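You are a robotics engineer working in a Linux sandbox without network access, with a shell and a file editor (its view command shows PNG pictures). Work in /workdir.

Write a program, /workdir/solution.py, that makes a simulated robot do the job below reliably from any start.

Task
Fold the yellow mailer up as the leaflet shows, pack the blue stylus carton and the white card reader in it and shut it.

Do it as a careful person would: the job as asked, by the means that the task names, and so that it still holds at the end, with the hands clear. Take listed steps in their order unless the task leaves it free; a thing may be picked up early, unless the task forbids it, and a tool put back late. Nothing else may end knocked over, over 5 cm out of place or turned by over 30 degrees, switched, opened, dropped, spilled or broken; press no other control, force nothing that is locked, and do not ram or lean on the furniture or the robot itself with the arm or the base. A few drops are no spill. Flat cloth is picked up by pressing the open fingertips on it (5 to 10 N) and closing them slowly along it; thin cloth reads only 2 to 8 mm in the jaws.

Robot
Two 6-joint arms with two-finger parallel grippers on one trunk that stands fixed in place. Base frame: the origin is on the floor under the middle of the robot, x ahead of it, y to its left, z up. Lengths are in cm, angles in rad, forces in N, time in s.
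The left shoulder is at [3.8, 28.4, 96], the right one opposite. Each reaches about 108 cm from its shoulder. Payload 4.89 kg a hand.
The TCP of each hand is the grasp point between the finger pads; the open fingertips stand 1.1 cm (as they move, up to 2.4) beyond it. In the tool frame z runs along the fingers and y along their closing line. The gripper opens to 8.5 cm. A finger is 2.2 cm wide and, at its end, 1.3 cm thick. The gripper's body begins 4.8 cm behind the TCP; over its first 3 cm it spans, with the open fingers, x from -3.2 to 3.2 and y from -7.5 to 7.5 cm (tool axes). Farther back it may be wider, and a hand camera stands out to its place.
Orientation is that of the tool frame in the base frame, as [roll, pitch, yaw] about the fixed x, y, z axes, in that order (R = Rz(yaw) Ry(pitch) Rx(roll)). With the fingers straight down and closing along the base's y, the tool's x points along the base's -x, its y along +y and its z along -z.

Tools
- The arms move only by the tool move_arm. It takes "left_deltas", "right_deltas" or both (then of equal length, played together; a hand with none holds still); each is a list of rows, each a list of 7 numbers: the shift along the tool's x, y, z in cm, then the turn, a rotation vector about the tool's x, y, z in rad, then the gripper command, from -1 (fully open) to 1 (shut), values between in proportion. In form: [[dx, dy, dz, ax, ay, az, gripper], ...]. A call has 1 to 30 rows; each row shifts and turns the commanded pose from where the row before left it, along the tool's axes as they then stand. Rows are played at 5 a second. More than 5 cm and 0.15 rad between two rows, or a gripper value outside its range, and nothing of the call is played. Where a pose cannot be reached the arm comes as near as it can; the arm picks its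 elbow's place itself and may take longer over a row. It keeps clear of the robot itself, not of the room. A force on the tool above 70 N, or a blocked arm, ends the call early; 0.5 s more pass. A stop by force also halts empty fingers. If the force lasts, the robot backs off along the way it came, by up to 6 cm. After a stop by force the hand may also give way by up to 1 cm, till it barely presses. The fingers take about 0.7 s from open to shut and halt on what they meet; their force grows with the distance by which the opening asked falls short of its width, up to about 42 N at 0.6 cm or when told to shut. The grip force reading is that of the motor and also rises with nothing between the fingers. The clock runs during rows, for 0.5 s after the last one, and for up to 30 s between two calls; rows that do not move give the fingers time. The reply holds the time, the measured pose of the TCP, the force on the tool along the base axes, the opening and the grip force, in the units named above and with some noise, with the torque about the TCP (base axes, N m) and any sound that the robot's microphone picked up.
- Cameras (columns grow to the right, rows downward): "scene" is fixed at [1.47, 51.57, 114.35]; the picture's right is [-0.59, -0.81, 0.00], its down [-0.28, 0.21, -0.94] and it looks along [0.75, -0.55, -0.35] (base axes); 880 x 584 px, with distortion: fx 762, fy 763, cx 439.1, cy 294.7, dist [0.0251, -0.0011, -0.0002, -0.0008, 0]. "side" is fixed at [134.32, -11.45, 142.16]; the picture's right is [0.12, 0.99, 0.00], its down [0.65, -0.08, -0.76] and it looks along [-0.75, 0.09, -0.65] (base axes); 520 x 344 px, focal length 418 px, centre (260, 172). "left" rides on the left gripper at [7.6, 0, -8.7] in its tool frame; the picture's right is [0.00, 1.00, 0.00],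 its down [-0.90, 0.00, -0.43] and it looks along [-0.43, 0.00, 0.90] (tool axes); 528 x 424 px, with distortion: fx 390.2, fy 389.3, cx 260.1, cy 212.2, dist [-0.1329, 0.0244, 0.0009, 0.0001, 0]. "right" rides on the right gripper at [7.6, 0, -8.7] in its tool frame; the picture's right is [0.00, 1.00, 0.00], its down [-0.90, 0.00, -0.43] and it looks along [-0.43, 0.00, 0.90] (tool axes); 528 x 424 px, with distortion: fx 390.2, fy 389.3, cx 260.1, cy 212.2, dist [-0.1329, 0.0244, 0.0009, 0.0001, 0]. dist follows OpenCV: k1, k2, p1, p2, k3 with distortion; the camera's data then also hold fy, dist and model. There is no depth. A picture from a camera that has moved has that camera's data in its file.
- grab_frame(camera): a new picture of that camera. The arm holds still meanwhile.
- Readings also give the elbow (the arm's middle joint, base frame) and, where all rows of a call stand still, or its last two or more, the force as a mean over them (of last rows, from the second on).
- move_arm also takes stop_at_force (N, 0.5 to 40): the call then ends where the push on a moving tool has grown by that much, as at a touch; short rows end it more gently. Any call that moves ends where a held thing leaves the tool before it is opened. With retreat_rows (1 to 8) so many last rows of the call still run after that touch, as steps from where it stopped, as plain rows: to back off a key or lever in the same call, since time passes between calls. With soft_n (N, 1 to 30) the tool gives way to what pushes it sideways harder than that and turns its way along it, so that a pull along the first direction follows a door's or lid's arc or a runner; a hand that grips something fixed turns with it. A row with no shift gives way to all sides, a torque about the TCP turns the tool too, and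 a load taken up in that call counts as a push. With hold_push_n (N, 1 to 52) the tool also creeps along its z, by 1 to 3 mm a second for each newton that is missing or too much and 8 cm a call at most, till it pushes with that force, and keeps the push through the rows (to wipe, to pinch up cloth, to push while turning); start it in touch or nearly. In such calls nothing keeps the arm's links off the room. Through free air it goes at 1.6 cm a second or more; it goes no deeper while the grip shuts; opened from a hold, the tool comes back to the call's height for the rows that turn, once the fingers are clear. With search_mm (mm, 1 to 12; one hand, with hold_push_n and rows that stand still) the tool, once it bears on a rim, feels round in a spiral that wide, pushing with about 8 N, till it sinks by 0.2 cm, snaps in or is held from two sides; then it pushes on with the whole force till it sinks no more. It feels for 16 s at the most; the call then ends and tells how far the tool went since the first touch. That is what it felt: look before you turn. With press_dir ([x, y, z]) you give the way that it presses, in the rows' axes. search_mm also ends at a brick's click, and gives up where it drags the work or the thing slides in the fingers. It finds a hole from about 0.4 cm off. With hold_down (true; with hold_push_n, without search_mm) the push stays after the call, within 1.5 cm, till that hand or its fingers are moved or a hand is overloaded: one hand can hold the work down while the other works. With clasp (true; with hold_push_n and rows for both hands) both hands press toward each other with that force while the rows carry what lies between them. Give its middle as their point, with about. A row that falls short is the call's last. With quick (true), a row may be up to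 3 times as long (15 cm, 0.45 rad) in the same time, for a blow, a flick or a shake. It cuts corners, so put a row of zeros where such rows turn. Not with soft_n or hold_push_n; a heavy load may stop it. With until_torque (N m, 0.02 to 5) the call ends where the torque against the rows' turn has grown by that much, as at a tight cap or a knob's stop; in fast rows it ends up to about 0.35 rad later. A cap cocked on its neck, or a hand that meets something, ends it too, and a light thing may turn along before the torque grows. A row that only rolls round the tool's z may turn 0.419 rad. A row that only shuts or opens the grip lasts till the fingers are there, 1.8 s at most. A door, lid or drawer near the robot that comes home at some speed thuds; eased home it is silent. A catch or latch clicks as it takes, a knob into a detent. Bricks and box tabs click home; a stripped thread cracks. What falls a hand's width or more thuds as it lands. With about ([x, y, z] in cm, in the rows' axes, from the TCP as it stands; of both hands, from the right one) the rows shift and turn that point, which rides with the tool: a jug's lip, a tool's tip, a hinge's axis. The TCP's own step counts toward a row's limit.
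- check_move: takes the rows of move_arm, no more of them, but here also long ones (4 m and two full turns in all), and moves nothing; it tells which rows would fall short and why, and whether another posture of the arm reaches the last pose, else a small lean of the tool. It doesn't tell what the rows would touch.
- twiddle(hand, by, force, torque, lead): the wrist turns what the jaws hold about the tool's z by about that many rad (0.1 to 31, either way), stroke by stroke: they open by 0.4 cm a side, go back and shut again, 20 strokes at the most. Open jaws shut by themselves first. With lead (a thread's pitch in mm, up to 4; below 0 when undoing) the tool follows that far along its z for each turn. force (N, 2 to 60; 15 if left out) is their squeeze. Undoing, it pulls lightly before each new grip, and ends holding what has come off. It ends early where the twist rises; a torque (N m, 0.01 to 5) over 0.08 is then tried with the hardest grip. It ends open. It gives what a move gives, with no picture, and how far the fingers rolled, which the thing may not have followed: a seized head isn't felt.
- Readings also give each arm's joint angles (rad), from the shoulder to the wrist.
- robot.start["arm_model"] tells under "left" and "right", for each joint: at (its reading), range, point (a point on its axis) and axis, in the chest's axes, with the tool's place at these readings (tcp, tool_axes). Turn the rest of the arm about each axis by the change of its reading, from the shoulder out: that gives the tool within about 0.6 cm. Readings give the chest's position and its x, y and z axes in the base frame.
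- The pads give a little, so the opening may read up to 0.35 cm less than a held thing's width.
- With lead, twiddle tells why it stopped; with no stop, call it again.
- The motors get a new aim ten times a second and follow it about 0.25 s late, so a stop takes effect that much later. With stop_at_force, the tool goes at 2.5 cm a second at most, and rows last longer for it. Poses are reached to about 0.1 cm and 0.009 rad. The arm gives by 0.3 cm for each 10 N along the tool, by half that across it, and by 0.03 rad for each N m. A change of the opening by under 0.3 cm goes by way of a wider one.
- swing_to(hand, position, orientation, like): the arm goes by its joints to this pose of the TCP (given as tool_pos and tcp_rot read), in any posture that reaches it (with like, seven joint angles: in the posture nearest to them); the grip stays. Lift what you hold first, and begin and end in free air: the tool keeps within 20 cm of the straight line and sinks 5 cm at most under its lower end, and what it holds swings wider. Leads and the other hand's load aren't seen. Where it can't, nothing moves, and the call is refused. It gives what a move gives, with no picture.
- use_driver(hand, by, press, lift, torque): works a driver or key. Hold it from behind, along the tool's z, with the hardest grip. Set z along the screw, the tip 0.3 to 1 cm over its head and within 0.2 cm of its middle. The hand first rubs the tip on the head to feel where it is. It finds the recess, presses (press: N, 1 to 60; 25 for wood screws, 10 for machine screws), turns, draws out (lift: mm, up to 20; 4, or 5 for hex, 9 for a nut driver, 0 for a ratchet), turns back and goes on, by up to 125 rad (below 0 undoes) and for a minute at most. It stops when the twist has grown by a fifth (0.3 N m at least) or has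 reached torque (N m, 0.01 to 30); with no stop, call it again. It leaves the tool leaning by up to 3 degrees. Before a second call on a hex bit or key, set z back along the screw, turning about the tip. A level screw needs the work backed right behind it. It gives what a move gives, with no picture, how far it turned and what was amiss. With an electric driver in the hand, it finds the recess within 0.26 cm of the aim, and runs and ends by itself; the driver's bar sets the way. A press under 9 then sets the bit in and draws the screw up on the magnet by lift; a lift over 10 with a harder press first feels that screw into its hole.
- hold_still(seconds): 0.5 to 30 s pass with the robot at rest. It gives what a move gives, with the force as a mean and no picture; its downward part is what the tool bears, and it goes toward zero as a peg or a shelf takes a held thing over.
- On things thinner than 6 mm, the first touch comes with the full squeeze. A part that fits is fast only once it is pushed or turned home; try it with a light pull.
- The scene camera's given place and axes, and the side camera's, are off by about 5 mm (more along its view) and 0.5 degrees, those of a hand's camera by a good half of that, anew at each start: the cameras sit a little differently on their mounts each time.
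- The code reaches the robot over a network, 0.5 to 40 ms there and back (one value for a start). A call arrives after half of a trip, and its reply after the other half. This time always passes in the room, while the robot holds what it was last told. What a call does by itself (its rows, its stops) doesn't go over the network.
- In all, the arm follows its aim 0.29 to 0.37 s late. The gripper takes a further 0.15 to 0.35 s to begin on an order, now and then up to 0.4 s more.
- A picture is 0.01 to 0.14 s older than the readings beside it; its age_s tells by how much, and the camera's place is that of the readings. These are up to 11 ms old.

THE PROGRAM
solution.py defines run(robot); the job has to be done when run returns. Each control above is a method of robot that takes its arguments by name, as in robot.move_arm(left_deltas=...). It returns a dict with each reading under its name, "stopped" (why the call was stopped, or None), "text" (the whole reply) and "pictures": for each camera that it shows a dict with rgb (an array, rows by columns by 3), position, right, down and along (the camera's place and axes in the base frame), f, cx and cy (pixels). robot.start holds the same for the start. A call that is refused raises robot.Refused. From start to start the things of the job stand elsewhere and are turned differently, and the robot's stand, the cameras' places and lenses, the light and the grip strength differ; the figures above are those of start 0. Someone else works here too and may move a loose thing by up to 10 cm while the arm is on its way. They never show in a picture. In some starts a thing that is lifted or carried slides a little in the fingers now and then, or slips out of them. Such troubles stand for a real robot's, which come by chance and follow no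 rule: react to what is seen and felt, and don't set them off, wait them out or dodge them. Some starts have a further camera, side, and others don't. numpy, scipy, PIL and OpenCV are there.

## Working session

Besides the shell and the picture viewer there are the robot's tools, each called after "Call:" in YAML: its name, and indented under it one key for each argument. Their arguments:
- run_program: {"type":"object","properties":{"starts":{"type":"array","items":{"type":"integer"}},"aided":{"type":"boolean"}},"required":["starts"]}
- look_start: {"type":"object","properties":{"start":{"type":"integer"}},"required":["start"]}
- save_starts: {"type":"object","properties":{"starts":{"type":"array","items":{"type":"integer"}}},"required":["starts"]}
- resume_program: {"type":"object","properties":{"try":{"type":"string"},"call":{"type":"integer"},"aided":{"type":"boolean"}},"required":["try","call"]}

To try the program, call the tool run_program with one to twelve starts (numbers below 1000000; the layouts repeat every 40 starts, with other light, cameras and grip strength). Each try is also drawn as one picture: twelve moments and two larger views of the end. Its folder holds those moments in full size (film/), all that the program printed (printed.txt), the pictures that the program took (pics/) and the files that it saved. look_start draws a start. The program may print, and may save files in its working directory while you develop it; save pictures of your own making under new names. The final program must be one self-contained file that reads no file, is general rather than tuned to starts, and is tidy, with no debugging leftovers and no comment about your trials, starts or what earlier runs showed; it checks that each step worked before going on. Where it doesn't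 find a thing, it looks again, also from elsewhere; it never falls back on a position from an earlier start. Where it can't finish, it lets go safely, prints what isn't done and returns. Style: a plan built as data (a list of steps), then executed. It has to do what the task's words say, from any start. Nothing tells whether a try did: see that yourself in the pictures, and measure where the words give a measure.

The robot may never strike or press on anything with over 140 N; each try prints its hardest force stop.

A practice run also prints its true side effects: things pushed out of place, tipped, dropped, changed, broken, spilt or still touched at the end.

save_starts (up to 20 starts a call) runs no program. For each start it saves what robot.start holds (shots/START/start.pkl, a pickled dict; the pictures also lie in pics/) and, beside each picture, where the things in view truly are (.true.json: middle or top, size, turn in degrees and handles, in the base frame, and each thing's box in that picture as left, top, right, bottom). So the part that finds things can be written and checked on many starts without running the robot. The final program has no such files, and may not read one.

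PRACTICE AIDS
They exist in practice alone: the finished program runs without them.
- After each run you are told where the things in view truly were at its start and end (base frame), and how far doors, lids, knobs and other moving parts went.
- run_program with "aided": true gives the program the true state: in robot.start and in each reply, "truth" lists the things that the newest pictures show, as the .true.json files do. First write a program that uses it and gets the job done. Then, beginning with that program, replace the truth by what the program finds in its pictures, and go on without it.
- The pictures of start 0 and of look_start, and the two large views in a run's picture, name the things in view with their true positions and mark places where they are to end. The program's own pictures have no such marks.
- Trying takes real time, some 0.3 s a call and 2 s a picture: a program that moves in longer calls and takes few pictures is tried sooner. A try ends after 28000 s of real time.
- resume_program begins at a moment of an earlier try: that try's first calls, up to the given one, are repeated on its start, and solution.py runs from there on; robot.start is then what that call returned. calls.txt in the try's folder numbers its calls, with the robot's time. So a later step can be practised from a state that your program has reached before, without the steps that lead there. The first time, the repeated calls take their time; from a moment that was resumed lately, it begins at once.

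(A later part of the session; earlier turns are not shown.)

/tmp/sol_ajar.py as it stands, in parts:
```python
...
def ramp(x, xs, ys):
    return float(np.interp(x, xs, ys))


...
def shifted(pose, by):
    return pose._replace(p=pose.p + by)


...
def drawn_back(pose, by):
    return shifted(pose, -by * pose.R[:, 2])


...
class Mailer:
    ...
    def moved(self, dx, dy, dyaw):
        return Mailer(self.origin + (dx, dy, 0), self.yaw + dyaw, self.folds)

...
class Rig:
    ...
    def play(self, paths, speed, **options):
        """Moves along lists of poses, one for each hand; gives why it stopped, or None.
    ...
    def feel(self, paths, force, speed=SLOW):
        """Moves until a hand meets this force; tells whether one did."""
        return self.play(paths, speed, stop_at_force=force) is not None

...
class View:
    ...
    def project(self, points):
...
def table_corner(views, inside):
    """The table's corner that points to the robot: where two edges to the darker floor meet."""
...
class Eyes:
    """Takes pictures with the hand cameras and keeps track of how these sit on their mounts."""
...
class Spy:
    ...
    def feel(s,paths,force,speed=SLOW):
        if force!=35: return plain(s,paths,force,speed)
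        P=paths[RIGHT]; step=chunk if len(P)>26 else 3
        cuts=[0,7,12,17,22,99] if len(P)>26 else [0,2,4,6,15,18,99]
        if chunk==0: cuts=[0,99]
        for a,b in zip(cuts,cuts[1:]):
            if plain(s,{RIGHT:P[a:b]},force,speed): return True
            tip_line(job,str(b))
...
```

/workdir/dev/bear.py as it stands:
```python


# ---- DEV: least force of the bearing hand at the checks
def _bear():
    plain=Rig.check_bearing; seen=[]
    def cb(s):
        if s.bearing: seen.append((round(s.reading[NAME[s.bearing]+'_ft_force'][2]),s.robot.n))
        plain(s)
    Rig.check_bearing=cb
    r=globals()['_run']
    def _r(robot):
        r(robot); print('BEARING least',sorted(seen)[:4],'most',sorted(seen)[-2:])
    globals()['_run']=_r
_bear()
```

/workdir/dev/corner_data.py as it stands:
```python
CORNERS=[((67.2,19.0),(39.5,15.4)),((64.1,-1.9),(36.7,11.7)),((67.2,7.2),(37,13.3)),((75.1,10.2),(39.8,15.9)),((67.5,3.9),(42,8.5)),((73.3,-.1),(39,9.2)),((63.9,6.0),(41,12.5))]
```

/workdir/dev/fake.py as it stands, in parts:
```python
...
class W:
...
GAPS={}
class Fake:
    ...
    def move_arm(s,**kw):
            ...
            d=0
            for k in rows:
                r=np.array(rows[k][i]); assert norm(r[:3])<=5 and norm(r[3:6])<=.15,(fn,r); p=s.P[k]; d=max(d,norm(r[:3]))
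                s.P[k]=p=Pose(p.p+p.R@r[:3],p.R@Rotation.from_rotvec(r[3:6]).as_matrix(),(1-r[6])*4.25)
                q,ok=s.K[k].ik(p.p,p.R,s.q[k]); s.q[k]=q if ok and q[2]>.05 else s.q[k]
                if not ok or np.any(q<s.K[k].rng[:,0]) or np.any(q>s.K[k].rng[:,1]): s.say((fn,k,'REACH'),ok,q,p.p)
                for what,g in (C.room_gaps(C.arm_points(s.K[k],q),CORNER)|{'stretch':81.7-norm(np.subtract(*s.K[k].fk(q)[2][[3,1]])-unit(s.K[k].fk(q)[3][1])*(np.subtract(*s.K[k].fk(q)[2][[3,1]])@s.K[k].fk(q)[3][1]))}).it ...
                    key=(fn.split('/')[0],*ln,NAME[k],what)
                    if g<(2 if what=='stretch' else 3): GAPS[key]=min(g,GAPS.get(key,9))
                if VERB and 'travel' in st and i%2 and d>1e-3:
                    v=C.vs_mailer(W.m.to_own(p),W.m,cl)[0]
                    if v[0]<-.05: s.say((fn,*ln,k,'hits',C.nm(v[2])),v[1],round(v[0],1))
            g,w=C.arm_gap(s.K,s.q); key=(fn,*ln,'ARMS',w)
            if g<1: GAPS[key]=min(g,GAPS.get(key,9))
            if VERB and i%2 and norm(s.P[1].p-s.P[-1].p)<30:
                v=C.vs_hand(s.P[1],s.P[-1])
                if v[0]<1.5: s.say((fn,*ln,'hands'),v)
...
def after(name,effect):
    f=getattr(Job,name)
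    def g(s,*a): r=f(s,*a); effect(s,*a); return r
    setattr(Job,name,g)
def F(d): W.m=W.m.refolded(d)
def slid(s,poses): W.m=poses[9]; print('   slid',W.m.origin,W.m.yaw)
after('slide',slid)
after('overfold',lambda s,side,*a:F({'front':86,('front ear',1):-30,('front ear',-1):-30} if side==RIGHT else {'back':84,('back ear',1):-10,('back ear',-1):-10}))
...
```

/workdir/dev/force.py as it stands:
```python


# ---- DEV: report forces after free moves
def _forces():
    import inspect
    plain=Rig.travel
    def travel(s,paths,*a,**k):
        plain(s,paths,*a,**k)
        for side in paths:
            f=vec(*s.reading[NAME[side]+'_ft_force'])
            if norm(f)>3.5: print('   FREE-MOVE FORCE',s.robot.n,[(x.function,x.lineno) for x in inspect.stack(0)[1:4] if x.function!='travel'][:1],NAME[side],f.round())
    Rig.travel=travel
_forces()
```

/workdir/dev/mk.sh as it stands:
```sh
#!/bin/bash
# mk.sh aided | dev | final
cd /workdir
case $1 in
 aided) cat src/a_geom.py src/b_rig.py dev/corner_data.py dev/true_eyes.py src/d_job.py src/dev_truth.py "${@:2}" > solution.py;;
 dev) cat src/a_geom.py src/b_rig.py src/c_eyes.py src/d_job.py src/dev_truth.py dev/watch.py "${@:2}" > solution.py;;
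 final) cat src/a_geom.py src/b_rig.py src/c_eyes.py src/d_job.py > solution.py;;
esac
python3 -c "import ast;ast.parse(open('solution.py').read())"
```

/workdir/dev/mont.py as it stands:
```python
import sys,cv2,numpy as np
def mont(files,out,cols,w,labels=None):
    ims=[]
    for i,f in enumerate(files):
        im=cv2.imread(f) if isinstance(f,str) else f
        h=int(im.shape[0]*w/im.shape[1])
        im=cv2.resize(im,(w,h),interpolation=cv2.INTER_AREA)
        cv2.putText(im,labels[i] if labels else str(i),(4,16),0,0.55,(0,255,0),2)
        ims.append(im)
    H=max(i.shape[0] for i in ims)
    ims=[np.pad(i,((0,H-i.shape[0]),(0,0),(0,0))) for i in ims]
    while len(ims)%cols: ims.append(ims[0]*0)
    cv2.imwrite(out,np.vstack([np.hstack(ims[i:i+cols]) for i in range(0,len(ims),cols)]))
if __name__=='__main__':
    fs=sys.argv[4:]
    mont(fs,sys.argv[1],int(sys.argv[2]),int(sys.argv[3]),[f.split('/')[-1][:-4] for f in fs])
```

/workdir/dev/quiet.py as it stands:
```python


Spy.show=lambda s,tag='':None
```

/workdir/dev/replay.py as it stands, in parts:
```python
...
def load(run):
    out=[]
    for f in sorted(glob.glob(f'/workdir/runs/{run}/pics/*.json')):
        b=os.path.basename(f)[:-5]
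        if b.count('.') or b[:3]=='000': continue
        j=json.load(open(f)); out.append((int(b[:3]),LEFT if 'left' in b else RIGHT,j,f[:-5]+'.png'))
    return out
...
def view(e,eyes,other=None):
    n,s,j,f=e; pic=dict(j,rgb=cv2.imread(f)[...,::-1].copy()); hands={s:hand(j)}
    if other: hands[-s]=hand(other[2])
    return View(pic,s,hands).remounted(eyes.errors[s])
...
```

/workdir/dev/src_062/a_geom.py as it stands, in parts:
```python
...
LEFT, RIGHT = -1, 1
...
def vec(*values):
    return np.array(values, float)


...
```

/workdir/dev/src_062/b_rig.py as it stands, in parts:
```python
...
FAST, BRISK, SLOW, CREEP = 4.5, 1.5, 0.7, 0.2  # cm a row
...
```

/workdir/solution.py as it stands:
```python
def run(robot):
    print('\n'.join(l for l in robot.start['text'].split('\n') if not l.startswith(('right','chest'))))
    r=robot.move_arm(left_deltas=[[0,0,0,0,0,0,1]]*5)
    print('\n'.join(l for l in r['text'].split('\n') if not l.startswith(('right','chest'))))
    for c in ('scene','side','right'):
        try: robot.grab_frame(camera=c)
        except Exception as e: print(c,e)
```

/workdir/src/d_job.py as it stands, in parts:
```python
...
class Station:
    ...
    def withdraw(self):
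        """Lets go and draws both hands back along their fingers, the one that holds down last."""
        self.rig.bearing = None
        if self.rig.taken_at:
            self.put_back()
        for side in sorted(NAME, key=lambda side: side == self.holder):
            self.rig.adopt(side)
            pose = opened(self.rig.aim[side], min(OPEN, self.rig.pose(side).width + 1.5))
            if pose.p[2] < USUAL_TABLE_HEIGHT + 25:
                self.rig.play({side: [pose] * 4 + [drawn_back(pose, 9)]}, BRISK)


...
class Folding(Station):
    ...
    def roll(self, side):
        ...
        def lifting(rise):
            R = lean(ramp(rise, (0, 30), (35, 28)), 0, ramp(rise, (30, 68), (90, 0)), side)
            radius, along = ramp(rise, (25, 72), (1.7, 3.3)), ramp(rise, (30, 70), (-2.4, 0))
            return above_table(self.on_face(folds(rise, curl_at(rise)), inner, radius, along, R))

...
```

Call:
resume_program:
  try: "062_start77"
  call: 187

```text
start 77: the program ran to its end; ended at 463 s after 4 calls; force stops 0; side effects: mailer is still touched; mailer right roll is still touched; mailer right inner is still touched; picture: runs/072_start77/film.png
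truly, at the start (base frame, cm): yellow mailer middle [77.9, -2.9, 74.1], turned -11.0 degrees; blue stylus carton middle [92.2, -18.1, 74.8], turned -155.0 degrees; yellow mailer inside top [78.0, -2.5, 74.3], turned -11.0 degrees; white card reader middle [103.2, -25.8, 74.8], turned 41.0 degrees; yellow mailer left lid wing middle [71.4, 14.7, 74.1], turned to 0.0 degrees (shut 90.0, open 0.0); yellow mailer left back ear middle [69.0, 6.9, 74.1], turned to 0.0 degrees (shut 90.0, open 0.0); yellow mailer lid middle [81.1, 12.7, 74.1], turned to -0.0 degrees (shut 90.0, open 0.0); yellow mailer left wall top middle [63.2, 0.0, 74.1], turned to -0.0 degrees (shut 90.0, open 0.0); yellow mailer left inner wall middle [60.2, 0.6, 74.1], turned to -0.0 degrees (shut 90.0, open 0.0); yellow mailer left outer wall middle [66.4, -0.6, 74.1], turned to -0.0 degrees (shut 90.0, open 0.0); yellow mailer tuck flap middle [82.5, 20.1, 74.1], turned to -0.0 degrees (shut 90.0, open 0.0); yellow mailer back wall middle [79.5, 5.0, 74.1], turned to -0.0 degrees (shut 90.0, open 0.0); magnifying glass middle [70.0, -67.2, 82.9], turned -131.0 degrees; yellow mailer left front ear middle [65.9, -8.6, 74.1], turned to -0.0 degrees (shut 90.0, open 0.0); yellow mailer right lid wing middle [90.7, 10.8, 74.1], turned to 0.0 degrees (shut 90.0, open 0.0); yellow mailer right back ear middle [90.0, 2.7, 74.1], turned to 0.0 degrees (shut 90.0, open 0.0)
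truly, at the end (base frame, cm): yellow mailer middle [62.8, 5.1, 74.1], turned -86.0 degrees; blue stylus carton middle [92.2, -18.1, 74.8], turned -155.0 degrees; yellow mailer inside top [63.2, 5.1, 74.3], turned -86.0 degrees; white card reader middle [103.2, -25.8, 74.8], turned 41.0 degrees; yellow mailer right outer wall middle [63.6, -6.7, 74.1], turned to -0.1 degrees (shut 90.0, open 0.0); yellow mailer right front ear middle [60.3, -4.0, 77.0], turned to 80.9 degrees (shut 90.0, open 0.0); yellow mailer right back ear middle [66.5, -3.6, 77.1], turned to 79.2 degrees (shut 90.0, open 0.0); yellow mailer right wall top middle [63.8, -9.9, 74.1], turned to 0.4 degrees (shut 90.0, open 0.0); yellow mailer left inner wall middle [61.5, 22.8, 75.4], turned to 27.1 degrees (shut 90.0, open 0.0); yellow mailer right inner wall middle [64.0, -13.0, 74.2], turned to 0.3 degrees (shut 90.0, open 0.0); yellow mailer left wall top middle [61.7, 20.0, 74.2], turned to 0.1 degrees (shut 90.0, open 0.0); yellow mailer front wall middle [57.5, 4.7, 77.0], turned to 87.0 degrees (shut 90.0, open 0.0); yellow mailer right lid wing middle [69.3, -4.3, 85.0], turned to 0.2 degrees (shut 90.0, open 0.0); yellow mailer back wall middle [68.1, 5.4, 77.1], turned to 85.6 degrees (shut 90.0, open 0.0); yellow mailer left outer wall middle [62.0, 16.8, 74.2], turned to 0.0 degrees (shut 90.0, open 0.0); yellow mailer left front ear middle [59.1, 13.7, 77.0], turned to 81.2 degrees (shut 90.0, open 0.0)
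truly, parts that move: yellow mailer left lid wing turns from 90 (shut) to 0 (open) degrees: 0 at the start, 0 to 0.4 on the way, 0.3 at the end; yellow mailer left back ear turns from 90 (shut) to 0 (open) degrees: 0 at the start, -24.8 to 161.9 on the way, 84.5 at the end; yellow mailer lid turns from 90 (shut) to 0 (open) degrees: -0 at the start, -0.5 to 6.6 on the way, 1.4 at the end; yellow mailer left wall top turns from 90 (shut) to 0 (open) degrees: -0 at the start, -0 to 0.6 on the way, 0.1 at the end; yellow mailer left inner wall turns from 90 (shut) to 0 (open) degrees: -0 at the start, -0.1 to 27.1 on the way, 27.1 at the end; yellow mailer left outer wall turns from 90 (shut) to 0 (open) degrees: -0 at the start, -0 to 0.8 on the way, 0 at the end; yellow mailer tuck flap turns from 90 (shut) to 0 (open) degrees: -0 at the start, -3.4 to 85.7 on the way, 19.5 at the end; yellow mailer back wall turns from 90 (shut) to 0 (open) degrees: -0 at the start, -0.1 to 148.4 on the way, 85.6 at the end
t: 461.2
left_tool_pos: [58.48, 28.43, 77.14]
left_tcp_rot: [3.14, 0.598, 1.637]
left_ft_force: [2.5, -5.5, 3.2]
left_mean force: [3.31, -4.49, 3.11]
left_torque: [0.57, 0.16, -0.34]
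left_width: 0.0
left_gripper_force: 17.2
left_joint angles: [-0.264, 0.522, 0.0, 2.122, 2.512, 0.986, -1.808]
left_elbow: [26.63, 46.69, 132.68]
left joints allow a turn about the tool's z of: [1.222, -4.712]
t: 462.9
left_tool_pos: [58.48, 28.43, 77.14]
left_tcp_rot: [3.14, 0.598, 1.637]
left_ft_force: [3.1, -4.6, 3.4]
left_mean force: [3.07, -4.81, 3.13]
left_torque: [0.59, 0.18, -0.37]
left_width: 0.0
left_gripper_force: 17.3
left_joint angles: [-0.264, 0.522, 0.0, 2.122, 2.512, 0.984, -1.808]
left_elbow: [26.63, 46.69, 132.68]
left joints allow a turn about the tool's z of: [1.222, -4.712]
```

```bash
cd /workdir && dev/mk.sh final; grep -n "def room_gaps" -A14 dev/clear.py; grep -n "def arm_points" -A12 dev/clear.py; cat > dev/sb.py <<'E'
import sys; sys.argv=sys.argv[:1]
exec(open('/workdir/dev/replay.py').read().split("if __name__")[0])
from mont import mont
ims=[];lab=[]
for s in (77,73,68,74):
    L=load(f'062_start{s}'); eyes=Eyes(None)
    vs=[view(e,eyes) for e in L[:2]]; c=table_corner(vs,vec(75,4,74))
    k=max(i for i in range(min(60,len(L)-8)) if [e[1] for e in L[i:i+8]]==[LEFT]*4+[RIGHT]*4)
    for e in (L[0],L[k+4]):
        v=view(e,eyes); rgb=cv2.imread(e[3]); g=0.2
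        dx,dy=np.meshgrid(np.arange(-25,55,g),np.arange(70,-10,-g)); P=np.dstack([c[0]+dx,c[1]+dy,0*dx+82])
        im=cv2.remap(np.uint8(255*(rgb/255.)**.6),np.float32(v.project(P)),None,cv2.INTER_LINEAR)
        px=lambda a,b:(int((a+25)/g),int((70-b)/g))
        for off,col in((0,(0,255,0)),(20,(255,255,0)),(25,(0,255,255))): cv2.line(im,px(-20,-20+off),px(50,50+off),col,1)
        cv2.circle(im,px(0,0),4,(0,255,0))
        if s==77: cv2.circle(im,px(58.5-c[0],39.8-c[1]),4,(0,0,255),-1)
        ims.append(im); lab.append(f'{s} {c.round(1)}')
mont(ims,'/tmp/m1.png',4,400,lab)
E
cd dev && OMP_NUM_THREADS=1 python3 sb.py
```

```text
90:def room_gaps(Q,corner):
91-    P=Q[:,:3]-(*corner,0); r=Q[:,3]; s=.7071; out={}
92-    def box(*d): d=np.array(d); return float((np.linalg.norm(np.maximum(d,0),axis=0)+np.minimum(d.max(0),0)-r).min())
93-    a,b=(P[:,0]+P[:,1])*s,(P[:,1]-P[:,0])*s
94-    out['tray']=box(38.2*s-a,37*s-b,P[:,2]-89); out['sideb']=box(35*s-a,28*s-b,P[:,2]-82.5)
95-    out['chest']=box(b+88*s,a+10*s,P[:,2]-83); out['books']=box(b+108*s,a+20*s,P[:,2]-106)
96-    k=slice(0,45); PP,rr=P,r; 
97-    d=np.array([-a,b,P[:,2]-74])[:,k]; out['table']=float((np.linalg.norm(np.maximum(d,0),axis=0)+np.minimum(d.max(0),0)-r[k]).min())
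98-    g=[]
99-    for c,yaw in(((58.5,13.5),-54),((57,16),-37),((58,21),-45)):
100-        L=(P-(*c,74))@turn(Z,yaw); g.append(box(np.abs(L[:,0])-21,L[:,2]-26.5,(L[:,2]*19.3-(L[:,1]+9.65)*26.5)/32.8))
101-    out['leaflet']=min(g)
102-    return out
103-
104-def arm_all(k,q):
86:def arm_points(k,q):
87-    p,R,P,A=k.fk(q); W=P[4]+A[4]*(A[4]@(P[5]-P[4])); n=unit(P[4]-P[3]); a=unit(W-P[4]); z=R[:,2]
88-    segs=[(P[2],P[3],4.6),(P[3]-4.5*n,P[3]+4*n,4.6),(P[3],P[4],4.2),(P[4]-5.5*a,W,4.3),(W-5.5*z,p-9*z,4.3),(p-9*z+R[:,1]*5.5,p-9*z-R[:,1]*5.5,2.2),(p-9*z,p-9.6*z+R[:,0]*8,2.2)]
89-    return np.vstack([np.c_[np.linspace(a,b,9),np.full(9,r)] for a,b,r in segs])
90-def room_gaps(Q,corner):
91-    P=Q[:,:3]-(*corner,0); r=Q[:,3]; s=.7071; out={}
92-    def box(*d): d=np.array(d); return float((np.linalg.norm(np.maximum(d,0),axis=0)+np.minimum(d.max(0),0)-r).min())
93-    a,b=(P[:,0]+P[:,1])*s,(P[:,1]-P[:,0])*s
94-    out['tray']=box(38.2*s-a,37*s-b,P[:,2]-89); out['sideb']=box(35*s-a,28*s-b,P[:,2]-82.5)
95-    out['chest']=box(b+88*s,a+10*s,P[:,2]-83); out['books']=box(b+108*s,a+20*s,P[:,2]-106)
96-    k=slice(0,45); PP,rr=P,r; 
97-    d=np.array([-a,b,P[:,2]-74])[:,k]; out['table']=float((np.linalg.norm(np.maximum(d,0),axis=0)+np.minimum(d.max(0),0)-r[k]).min())
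98-    g=[]
```

View /tmp/m1.png

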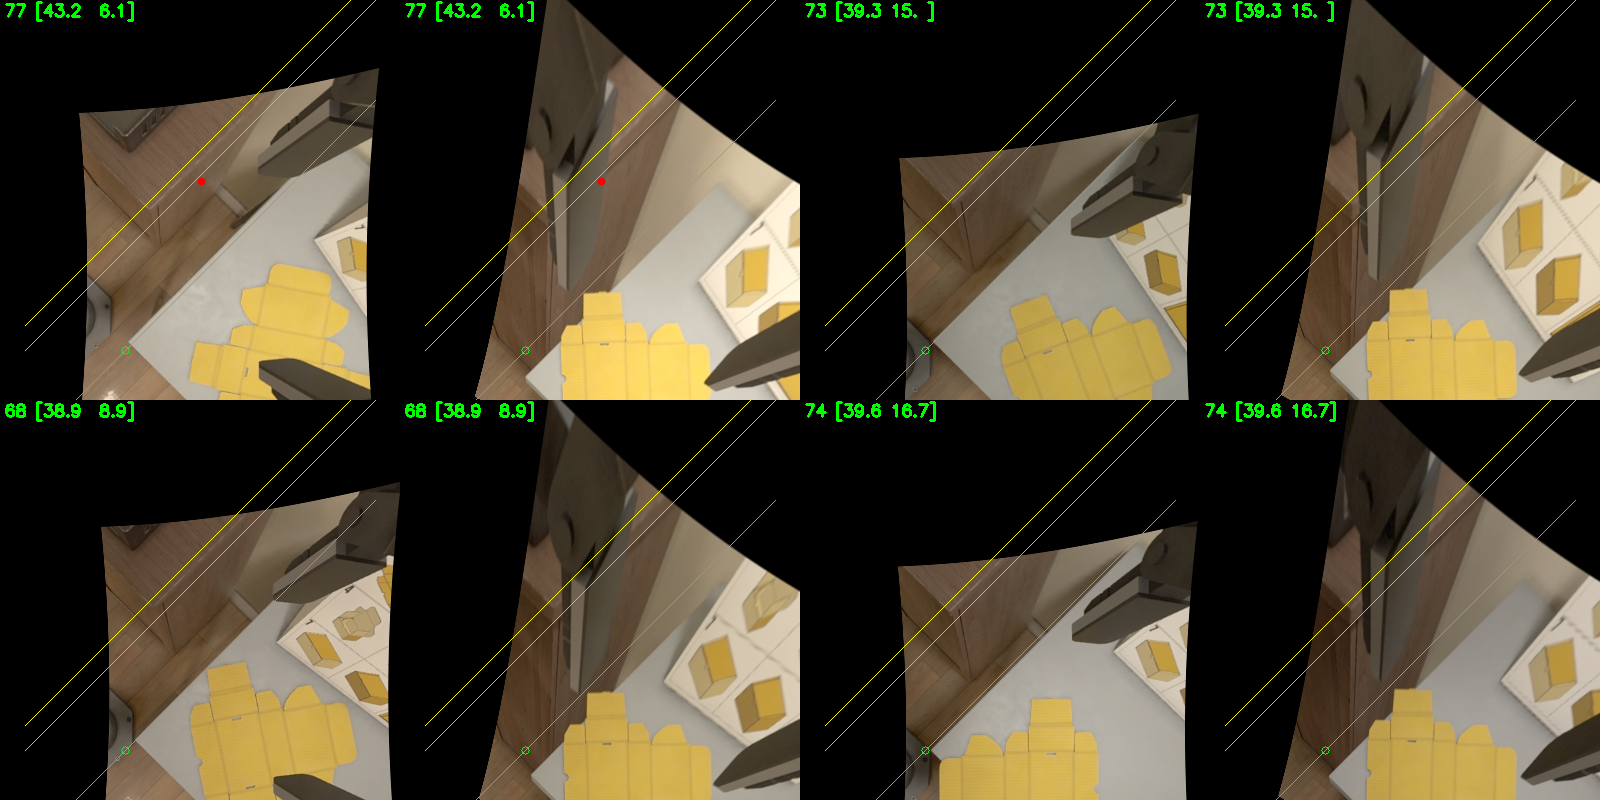

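```bash
cd /workdir/dev && sed -i "s/out\['sideb'\]=box(35\*s-a,28\*s-b,P\[:,2\]-82.5)/out['sideb']=box(29*s-a,22*s-b,P[:,2]-82.2)/" clear.py && python3 - <<'E'
s=open('fake.py').read()
s=s.replace("def slid(s,poses): W.m=poses[9]; print('   slid',W.m.origin,W.m.yaw)","""import os
OFF=eval(os.environ.get('OFF','0,0,0'))
def slid(s,poses): W.m=poses[9]; print('   slid',W.m.origin,W.m.yaw)
def _off(s): W.m=s.mailer=W.m.moved(*OFF)""").replace("after('slide',slid)","after('slide',slid); after('calibrate',_off)").replace("else 3): GAPS","else 5): GAPS")
open('fake.py','w').write(s)
E
export OMP_NUM_THREADS=1; (OFF=-0.8,1,4 timeout 550 python3 fake.py 37 43.2 6.1 | tail -1 | tr ';' '\n' | grep -v stretch | tr '\n' ';' > /tmp/f1.txt &  timeout 550 python3 fake.py 33 39.3 15 | tail -1 | tr ';' '\n' | grep -v stretch | tr '\n' ';' > /tmp/f2.txt; wait); cat /tmp/f1.txt; echo; cat /tmp/f2.txt; echo; grep -n "before = shifted\|def roll(" ../src/d_job.py
```

```text
 land 127 right table 4.8; keep_down 132 right table 4.8; raise_back 517 left leaflet 4.0; turn_ear 542 left tray 4.3; turn_ear 543 left tray 3.1; turn_ear 543 left sideb 4.7; turn_ear 542 left leaflet 3.8; turn_ear 543 left leaflet 4.0; turn_ear 545 left tray 4.4; set_upright 568 left leaflet 5.0; pry 432 left sideb 3.9; pry 433 left sideb 4.1; roll 602 left sideb 0.2; roll 603 left sideb -0.9; roll 603 left tray 4.9; roll 604 left tray 4.2; roll 604 left sideb -0.4; lock 621 left sideb 3.3; lock 624 left sideb 3.3; lock 628 left sideb 3.8;
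GAPS land 127 right table 4.7; keep_down 132 right table 4.7; raise_back 517 left leaflet 3.7; turn_ear 542 left leaflet 3.3; turn_ear 543 left leaflet 3.6; turn_ear 543 left tray 4.6; turn_ear 545 left tray 4.6; set_upright 568 left leaflet 4.5; pry 432 left sideb 4.3; pry 433 left sideb 4.5; roll 602 left sideb 0.5; roll 603 left sideb -0.4; roll 604 left sideb 0.1; lock 621 left sideb 3.4; lock 624 left sideb 3.4; lock 628 left sideb 3.9;
461:        before = shifted(hooking(start), -1.8 * Y)
487:        before = shifted(hooking(start), 1.1 * Y)
574:    def roll(self, side):
601:            before = shifted(lifting(0), 5 * side * X)
609:            before = shifted(bending(88, curl, 0.8), 6 * side * X)
```

```bash
cd /workdir && python3 - <<'E'
p='src/d_job.py'; s=open(p).read()
a='''            radius, along = ramp(rise, (25, 72), (1.7, 3.3)), ramp(rise, (30, 70), (-2.4, 0))
'''
assert a in s
s=s.replace(a,'''            radius, along = ramp(rise, (25, 72), (1.7, 3.3)), ramp(rise, (0, 30, 70), (0, -2.4, 0))
''')
a='''            before = shifted(lifting(0), 5 * side * X)
'''
assert a in s
s=s.replace(a,'''            before = shifted(lifting(0), vec(5 * side, 3.5, 0))  # keeps the camera near the table
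''')
a='''                self.rig.play({side: [pose] * 4 + [drawn_back(pose, 9)]}, BRISK)
'''
assert a in s
s=s.replace(a,'''                self.rig.play({side: [pose] * 4}, SLOW)
                self.rig.feel({side: [drawn_back(pose, 9)]}, 20)
''')
open(p,'w').write(s)
E
awk 'length>100' src/[abcd]_*.py
cd dev; export OMP_NUM_THREADS=1; (OFF=-0.8,1,4 timeout 550 python3 fake.py 37 43.2 6.1 | tail -1 | tr ';' '\n' | grep -v stretch | tr '\n' ';' > /tmp/f1.txt &  timeout 550 python3 fake.py 33 39.3 15 v > /tmp/f2.txt; wait); cat /tmp/f1.txt; echo; grep -v "t=" /tmp/f2.txt | cut -c1-400
```

```text
 land 127 right table 4.8; keep_down 132 right table 4.8; raise_back 518 left leaflet 4.0; turn_ear 543 left tray 4.3; turn_ear 544 left tray 3.1; turn_ear 544 left sideb 4.7; turn_ear 543 left leaflet 3.8; turn_ear 544 left leaflet 4.0; turn_ear 546 left tray 4.4; set_upright 569 left leaflet 5.0; pry 433 left sideb 3.9; pry 434 left sideb 4.1; roll 603 left sideb 3.5; roll 604 left sideb 3.1; roll 604 left tray 4.7; roll 605 left tray 4.2; roll 605 left sideb 3.2; lock 622 left sideb 3.3; lock 625 left sideb 3.3; lock 629 left sideb 3.8;
   slid [60.17 12.17 74.  ] -69.0
   slid [58.9  14.71 74.  ] -87.9
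      pry/stroke 436 hands (np.float64(1.436354015337774), 'box', 'cam')
      overfold/stroke 446 hands (np.float64(1.3773615995521737), 'body0', 'cam')
      swing_back_up 490 -1 hits lid pad- -0.2
      bring_over 724 1 hits tuck outer- -0.3
      release 736 1 hits lid outer- -0.5
      release 736 1 hits tuck outer- -0.5
      fold_wing 888 -1 hits wingL link+ -0.5
      fold_wing 888 1 hits wingR link- -0.5
The mailer is folded, packed and shut.
GAPS land 127 right table 4.7; keep_down 132 right table 4.7; raise_back 518 left leaflet 3.7; turn_ear 543 left leaflet 3.3; turn_ear 544 left leaflet 3.6; turn_ear 544 left tray 4.6; turn_ear 546 left tray 4.6; set_upright 569 left leaflet 4.5; pry 433 left sideb 4.3; pry 434 left sideb 4.5; roll 603 left sideb 4.0; roll 604 left sideb 3.6; roll 605 left sideb 3.8; lock 622 left sideb 3.4; lock 
```

```bash
cd /workdir && dev/mk.sh dev dev/force.py dev/bear.py dev/quiet.py
```

```text
(no output)
```

Call:
run_program:
  starts: [77,69]
  aided: true

```text
start 77: the program ran to its end; ended at 940 s after 381 calls; force stops 0; side effects: none; picture: runs/073_start77/film.png
truly, at the start (base frame, cm): yellow mailer middle [77.9, -2.9, 74.1], turned -11.0 degrees; blue stylus carton middle [92.2, -18.1, 74.8], turned -155.0 degrees; yellow mailer inside top [78.0, -2.5, 74.3], turned -11.0 degrees; white card reader middle [103.2, -25.8, 74.8], turned 41.0 degrees; yellow mailer left lid wing middle [71.4, 14.7, 74.1], turned to 0.0 degrees (shut 90.0, open 0.0); yellow mailer left back ear middle [69.0, 6.9, 74.1], turned to 0.0 degrees (shut 90.0, open 0.0); yellow mailer lid middle [81.1, 12.7, 74.1], turned to -0.0 degrees (shut 90.0, open 0.0); yellow mailer left wall top middle [63.2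, 0.0, 74.1], turned to -0.0 degrees (shut 90.0, open 0.0); yellow mailer left inner wall middle [60.2, 0.6, 74.1], turned to -0.0 degrees (shut 90.0, open 0.0); yellow mailer left outer wall middle [66.4, -0.6, 74.1], turned to -0.0 degrees (shut 90.0, open 0.0); yellow mailer tuck flap middle [82.5, 20.1, 74.1], turned to -0.0 degrees (shut 90.0, open 0.0); yellow mailer back wall middle [79.5, 5.0, 74.1], turned to -0.0 degrees (shut 90.0, open 0.0); magnifying glass middle [70.0, -67.2, 82.9], turned -131.0 degrees; yellow mailer left front ear middle [65.9, -8.6, 74.1], turned to -0.0 degrees (shut 90.0, open 0.0); yellow mailer right lid wing middle [90.7, 10.8, 74.1], turned to 0.0 degrees (shut 90.0, open 0.0); yellow mailer right back ear middle [90.0, 2.7, 74.1], turned to 0.0 degrees (shut 90.0, open 0.0)
truly, at the end (base frame, cm): yellow mailer middle [63.3, 4.3, 74.1], turned -86.0 degrees; blue stylus carton middle [61.9, 4.1, 75.1], turned -88.0 degrees; yellow mailer inside top [63.7, 4.3, 74.3], turned -86.0 degrees; white card reader middle [65.9, 4.4, 75.1], turned 94.0 degrees; yellow mailer right wall top middle [63.9, -4.2, 80.0], turned to 89.2 degrees (shut 90.0, open 0.0); yellow mailer left wall top middle [62.7, 12.8, 80.0], turned to 90.2 degrees (shut 90.0, open 0.0); yellow mailer right front ear middle [60.7, -4.5, 77.1], turned to 89.4 degrees (shut 90.0, open 0.0); yellow mailer left front ear middle [59.5, 12.5, 77.1], turned to 89.4 degrees (shut 90.0, open 0.0); yellow mailer right lid wing middle [64.0, -3.4, 77.6], turned to 88.9 degrees (shut 90.0, open 0.0); yellow mailer left lid wing middle [62.8, 12.0, 77.6], turned to 88.9 degrees (shut 90.0, open 0.0); yellow mailer right outer wall middle [64.0, -4.6, 77.1], turned to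 89.5 degrees (shut 90.0, open 0.0); yellow mailer right inner wall middle [63.9, -3.8, 77.1], turned to 90.1 degrees (shut 90.0, open 0.0); yellow mailer left outer wall middle [62.7, 13.1, 77.1], turned to 89.5 degrees (shut 90.0, open 0.0); yellow mailer left inner wall middle [62.7, 12.4, 77.1], turned to 89.1 degrees (shut 90.0, open 0.0); yellow mailer lid middle [63.3, 4.3, 79.7], turned to 91.3 degrees (shut 90.0, open 0.0); yellow mailer front wall middle [57.9, 3.9, 77.0], turned to 83.7 degrees (shut 90.0, open 0.0)
truly, parts that move: yellow mailer left lid wing turns from 90 (shut) to 0 (open) degrees: 0 at the start, 0 to 141.1 on the way, 88.9 at the end; yellow mailer left back ear turns from 90 (shut) to 0 (open) degrees: 0 at the start, -8.5 to 157.8 on the way, 89.5 at the end; yellow mailer lid turns from 90 (shut) to 0 (open) degrees: -0 at the start, -1.5 to 91.4 on the way, 91.3 at the end; yellow mailer left wall top turns from 90 (shut) to 0 (open) degrees: -0 at the start, -0 to 91.2 on the way, 90.2 at the end; yellow mailer left inner wall turns from 90 (shut) to 0 (open) degrees: -0 at the start, -0 to 132.3 on the way, 89.1 at the end; yellow mailer left outer wall turns from 90 (shut) to 0 (open) degrees: -0 at the start, -0 to 90.4 on the way, 89.5 at the end; yellow mailer tuck flap turns from 90 (shut) to 0 (open) degrees: -0 at the start, -3.2 to 117.5 on the way, 88.1 at the end; yellow mailer back wall turns from 90 (shut) to 0 (open) degrees: -0 at the start, -0.1 to 141.7 on the way, 91.3 at the end
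    stylus [ 92.2 -18.1  75.7] -155.0
    card r [103.2 -25.8  75.6] 41.0
corner [43.04  5.7 ]
   FREE-MOVE FORCE 135 [('turn_ear', 1409)] right [ 2. -6.  5.]
   ! 194 heard: click
   ! 223 heard: click
    stylus [ 90.4 -19.7  75.7] -155.0
    offset 0.1 true [ 0.15 -0.03  2.25] 0
    stylus [62.2  4.7 76. ] -85.0 own [-0.07 -0.8   2.  ]
    stylus [61.1  4.7 76. ] -87.0 own [-0.17 -1.89  2.  ]
    card r [ 91.3 -25.9  75.6] 41.0
    card r [65.5  4.7 75.9] 94.0 own [0.22 2.49 1.9 ]
    stylus [61.8  4.1 76. ] -88.0 own [ 0.08 -1.41  2.  ]
The mailer is folded, packed and shut.
BEARING least [(24, 350), (24, 352), (24, 353), (25, 351)] most [(36, 197), (36, 198)]

start 69: the program ran to its end; ended at 973 s after 395 calls; force stops 0; side effects: none; picture: runs/073_start69/film.png
truly, at the start (base frame, cm): yellow mailer middle [75.1, 10.1, 74.1], turned 8.0 degrees; blue stylus carton middle [95.3, -6.0, 74.8], turned -156.0 degrees; yellow mailer inside top [75.0, 10.5, 74.3], turned 8.0 degrees; white card reader middle [79.1, -14.9, 74.8], turned -122.0 degrees; yellow mailer left lid wing middle [63.2, 24.6, 74.1], turned to 0.0 degrees (shut 90.0, open 0.0); yellow mailer tuck flap middle [71.9, 33.4, 74.1], turned to -0.0 degrees (shut 90.0, open 0.0); yellow mailer lid middle [72.9, 25.9, 74.1], turned to -0.0 degrees (shut 90.0, open 0.0); yellow mailer left back ear middle [63.3, 16.5, 74.1], turned to 0.0 degrees (shut 90.0, open 0.0); yellow mailer left front ear middle [65.5, 0.8, 74.1], turned to -0.0 degrees (shut 90.0, open 0.0); yellow mailer back wall middle [74.0, 18.1, 74.1], turned to -0.0 degrees (shut 90.0, open 0.0); yellow mailer right lid wing middle [82.6, 27.3, 74.1], turned to 0.0 degrees (shut 90.0, open 0.0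); yellow mailer left inner wall middle [57.1, 7.7, 74.1], turned to -0.0 degrees (shut 90.0, open 0.0); yellow mailer left wall top middle [60.2, 8.1, 74.1], turned to -0.0 degrees (shut 90.0, open 0.0); yellow mailer left outer wall middle [63.4, 8.5, 74.1], turned to -0.0 degrees (shut 90.0, open 0.0); yellow mailer right back ear middle [84.6, 19.4, 74.1], turned to 0.0 degrees (shut 90.0, open 0.0); yellow mailer front wall middle [76.2, 2.2, 74.1], turned to 0.0 degrees (shut 90.0, open 0.0)
truly, at the end (base frame, cm): yellow mailer middle [60.7, 16.8, 74.1], turned -89.0 degrees; blue stylus carton middle [59.1, 16.7, 75.1], turned -89.0 degrees; yellow mailer inside top [61.1, 16.8, 74.3], turned -89.0 degrees; white card reader middle [63.3, 16.7, 75.1], turned -90.0 degrees; yellow mailer left wall top middle [60.6, 25.3, 79.9], turned to 91.5 degrees (shut 90.0, open 0.0); yellow mailer right wall top middle [60.8, 8.3, 80.0], turned to 88.5 degrees (shut 90.0, open 0.0); yellow mailer left front ear middle [57.4, 25.3, 77.1], turned to 89.4 degrees (shut 90.0, open 0.0); yellow mailer right front ear middle [57.6, 8.2, 77.1], turned to 89.4 degrees (shut 90.0, open 0.0); yellow mailer left lid wing middle [60.7, 24.5, 77.6], turned to 88.9 degrees (shut 90.0, open 0.0); yellow mailer left outer wall middle [60.6, 25.6, 77.1], turned to 89.5 degrees (shut 90.0, open 0.0); yellow mailer left inner wall middle [60.6, 24.9, 77.1], turned to 87.8 degrees (shut 90.0, open 0.0); yellow mailer right lid wing middle [60.9, 9.0, 77.6], turned to 88.9 degrees (shut 90.0, open 0.0); yellow mailer lid middle [60.7, 16.8, 79.7], turned to 91.3 degrees (shut 90.0, open 0.0); yellow mailer right outer wall middle [60.8, 7.9, 77.1], turned to 89.5 degrees (shut 90.0,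 open 0.0); yellow mailer right inner wall middle [60.8, 8.6, 77.2], turned to 90.8 degrees (shut 90.0, open 0.0); yellow mailer left back ear middle [63.4, 25.3, 76.9], turned to 89.5 degrees (shut 90.0, open 0.0)
truly, parts that move: yellow mailer left lid wing turns from 90 (shut) to 0 (open) degrees: 0 at the start, 0 to 144.1 on the way, 88.9 at the end; yellow mailer tuck flap turns from 90 (shut) to 0 (open) degrees: -0 at the start, -3.1 to 119.3 on the way, 88.1 at the end; yellow mailer lid turns from 90 (shut) to 0 (open) degrees: -0 at the start, -2.2 to 91.4 on the way, 91.3 at the end; yellow mailer left back ear turns from 90 (shut) to 0 (open) degrees: 0 at the start, -24.3 to 156.6 on the way, 89.5 at the end; yellow mailer left front ear turns from 90 (shut) to 0 (open) degrees: -0 at the start, -65.6 to 156.8 on the way, 89.4 at the end; yellow mailer back wall turns from 90 (shut) to 0 (open) degrees: -0 at the start, -0.1 to 148.1 on the way, 91.3 at the end; yellow mailer right lid wing turns from 90 (shut) to 0 (open) degrees: 0 at the start, -0.1 to 141.1 on the way, 88.9 at the end; yellow mailer left inner wall turns from 90 (shut) to 0 (open) degrees: -0 at the start, -0.1 to 137.4 on the way, 87.8 at the end
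    stylus [95.3 -6.  75.7] -156.0
    card r [ 79.1 -14.9  75.6] -122.0
corner [39.78 15.74]
   ! 197 heard: click
   eye#208 2 a0.89 d(0.08,0.11,-0.01,-0.3) feL82/89
   ! 227 heard: click
    stylus [ 89.4 -19.8  75.7] -157.0
pack the stylus carton: the stylus carton is not in the fingers
    stylus [ 92.7 -26.8  75.7] -157.0
    offset 0.05 true [0.16 0.   2.13] 0
    stylus [59.6 15.6 76. ] -88.0 own [ 0.28 -0.71  2.  ]
    stylus [58.8 15.6 76. ] -88.0 own [ 0.25 -1.51  2.  ]
    card r [62.9 16.  75.9] -88.0 own [-0.01  2.6   1.9 ]
    stylus [59.3 15.8 76. ] -88.0 own [ 0.88 -1.32  2.  ]
    stylus [59.  16.7 76. ] -88.0 own [-0.03 -1.7   2.  ]
The mailer is folded, packed and shut.
BEARING least [(23, 364), (24, 362), (24, 363), (25, 365)] most [(36, 200), (36, 202)]
```

```bash
cd /workdir && dev/mk.sh final && cp solution.py dev/sol_074.py && rm -rf dev/src_074 && cp -r src dev/src_074 && awk 'length>100' src/[abcd]_*.py; wc -l solution.py; python3 -c "import ast;ast.parse(open('solution.py').read())"; grep -n "open(\|truth\|imwrite\|pickle" solution.py; diff dev/sol_062.py solution.py | head -300
```

```text
1908 solution.py
1057c1057,1058
<                 self.rig.play({side: [pose] * 4 + [drawn_back(pose, 9)]}, BRISK)
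---
>                 self.rig.play({side: [pose] * 4}, SLOW)
>                 self.rig.feel({side: [drawn_back(pose, 9)]}, 20)
1453c1454
<             radius, along = ramp(rise, (25, 72), (1.7, 3.3)), ramp(rise, (30, 70), (-2.4, 0))
---
>             radius, along = ramp(rise, (25, 72), (1.7, 3.3)), ramp(rise, (0, 30, 70), (0, -2.4, 0))
1467c1468
<             before = shifted(lifting(0), 5 * side * X)
---
>             before = shifted(lifting(0), vec(5 * side, 3.5, 0))  # keeps the camera near the table
1759a1761,1762
>         give = ramp(self.fold("lid"), (10, 45), (4, 12))  # a slack lid lets the back wall give way
> 
1761a1765
>             wall -= ramp(tilt, (50, 60, 70, 72), (0, give, give, 0))
1763c1767
<                                            "tuck": ramp(tilt, (48, 56), (52, 112))})
---
>                                            "tuck": ramp(tilt, (48, 54), (52, 118))})
1765c1769
<             tuck = mailer.spot("tuck", 2.9, 1.5 * side)[0]
---
>             tuck = mailer.spot("tuck", ramp(tilt, (44, 48, 54), (2.9, 4.3, 3.3)), 1.5 * side)[0]
1767,1768c1771,1773
<             back = np.clip(slope + ramp(tilt, (47, 51), (4, 0)), -30, ramp(tilt, (0, 40), (6, 18)))
<             width = min(8.3, norm(lid - tuck) + ramp(tilt, (44, 48, 66, 74), (3.3, 0, 0, 2.5)))
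---
>             back = np.clip(slope + ramp(tilt, (47, 51), (4, 0)),
>                            ramp(tilt, (70, 72), (-30, -20)), ramp(tilt, (0, 40), (6, 18)))
>             width = min(8.3, norm(lid - tuck) + ramp(tilt, (44, 48, 70, 72), (3.3, 0, 0, 2.5)))
1776,1777c1781,1783
<         tucking = (*span(44, 48, 0.6), 48, *span(48, 56, 0.5), *span(56, 90, 3))
<         for tilts, force in ((span(start, 44, 5), 10), (tucking, 35)):
---
>         bending = (*span(44, 48, 0.8), *span(48, 54, 0.4), *[54] * 5)  # the fingers lag behind
>         entering = (*span(54, 70, 3.2), *span(70, 72, 0.5), *[72] * 4, *span(72, 90, 3))
>         for tilts, force in ((span(start, 44, 5), 10), (bending, 35), (entering, 35)):
1780a1787,1788
>         if give > 8:
>             self.stroke(side, [shifted(self.aim(side), -0.9 * Y)] * 3, CREEP)
```

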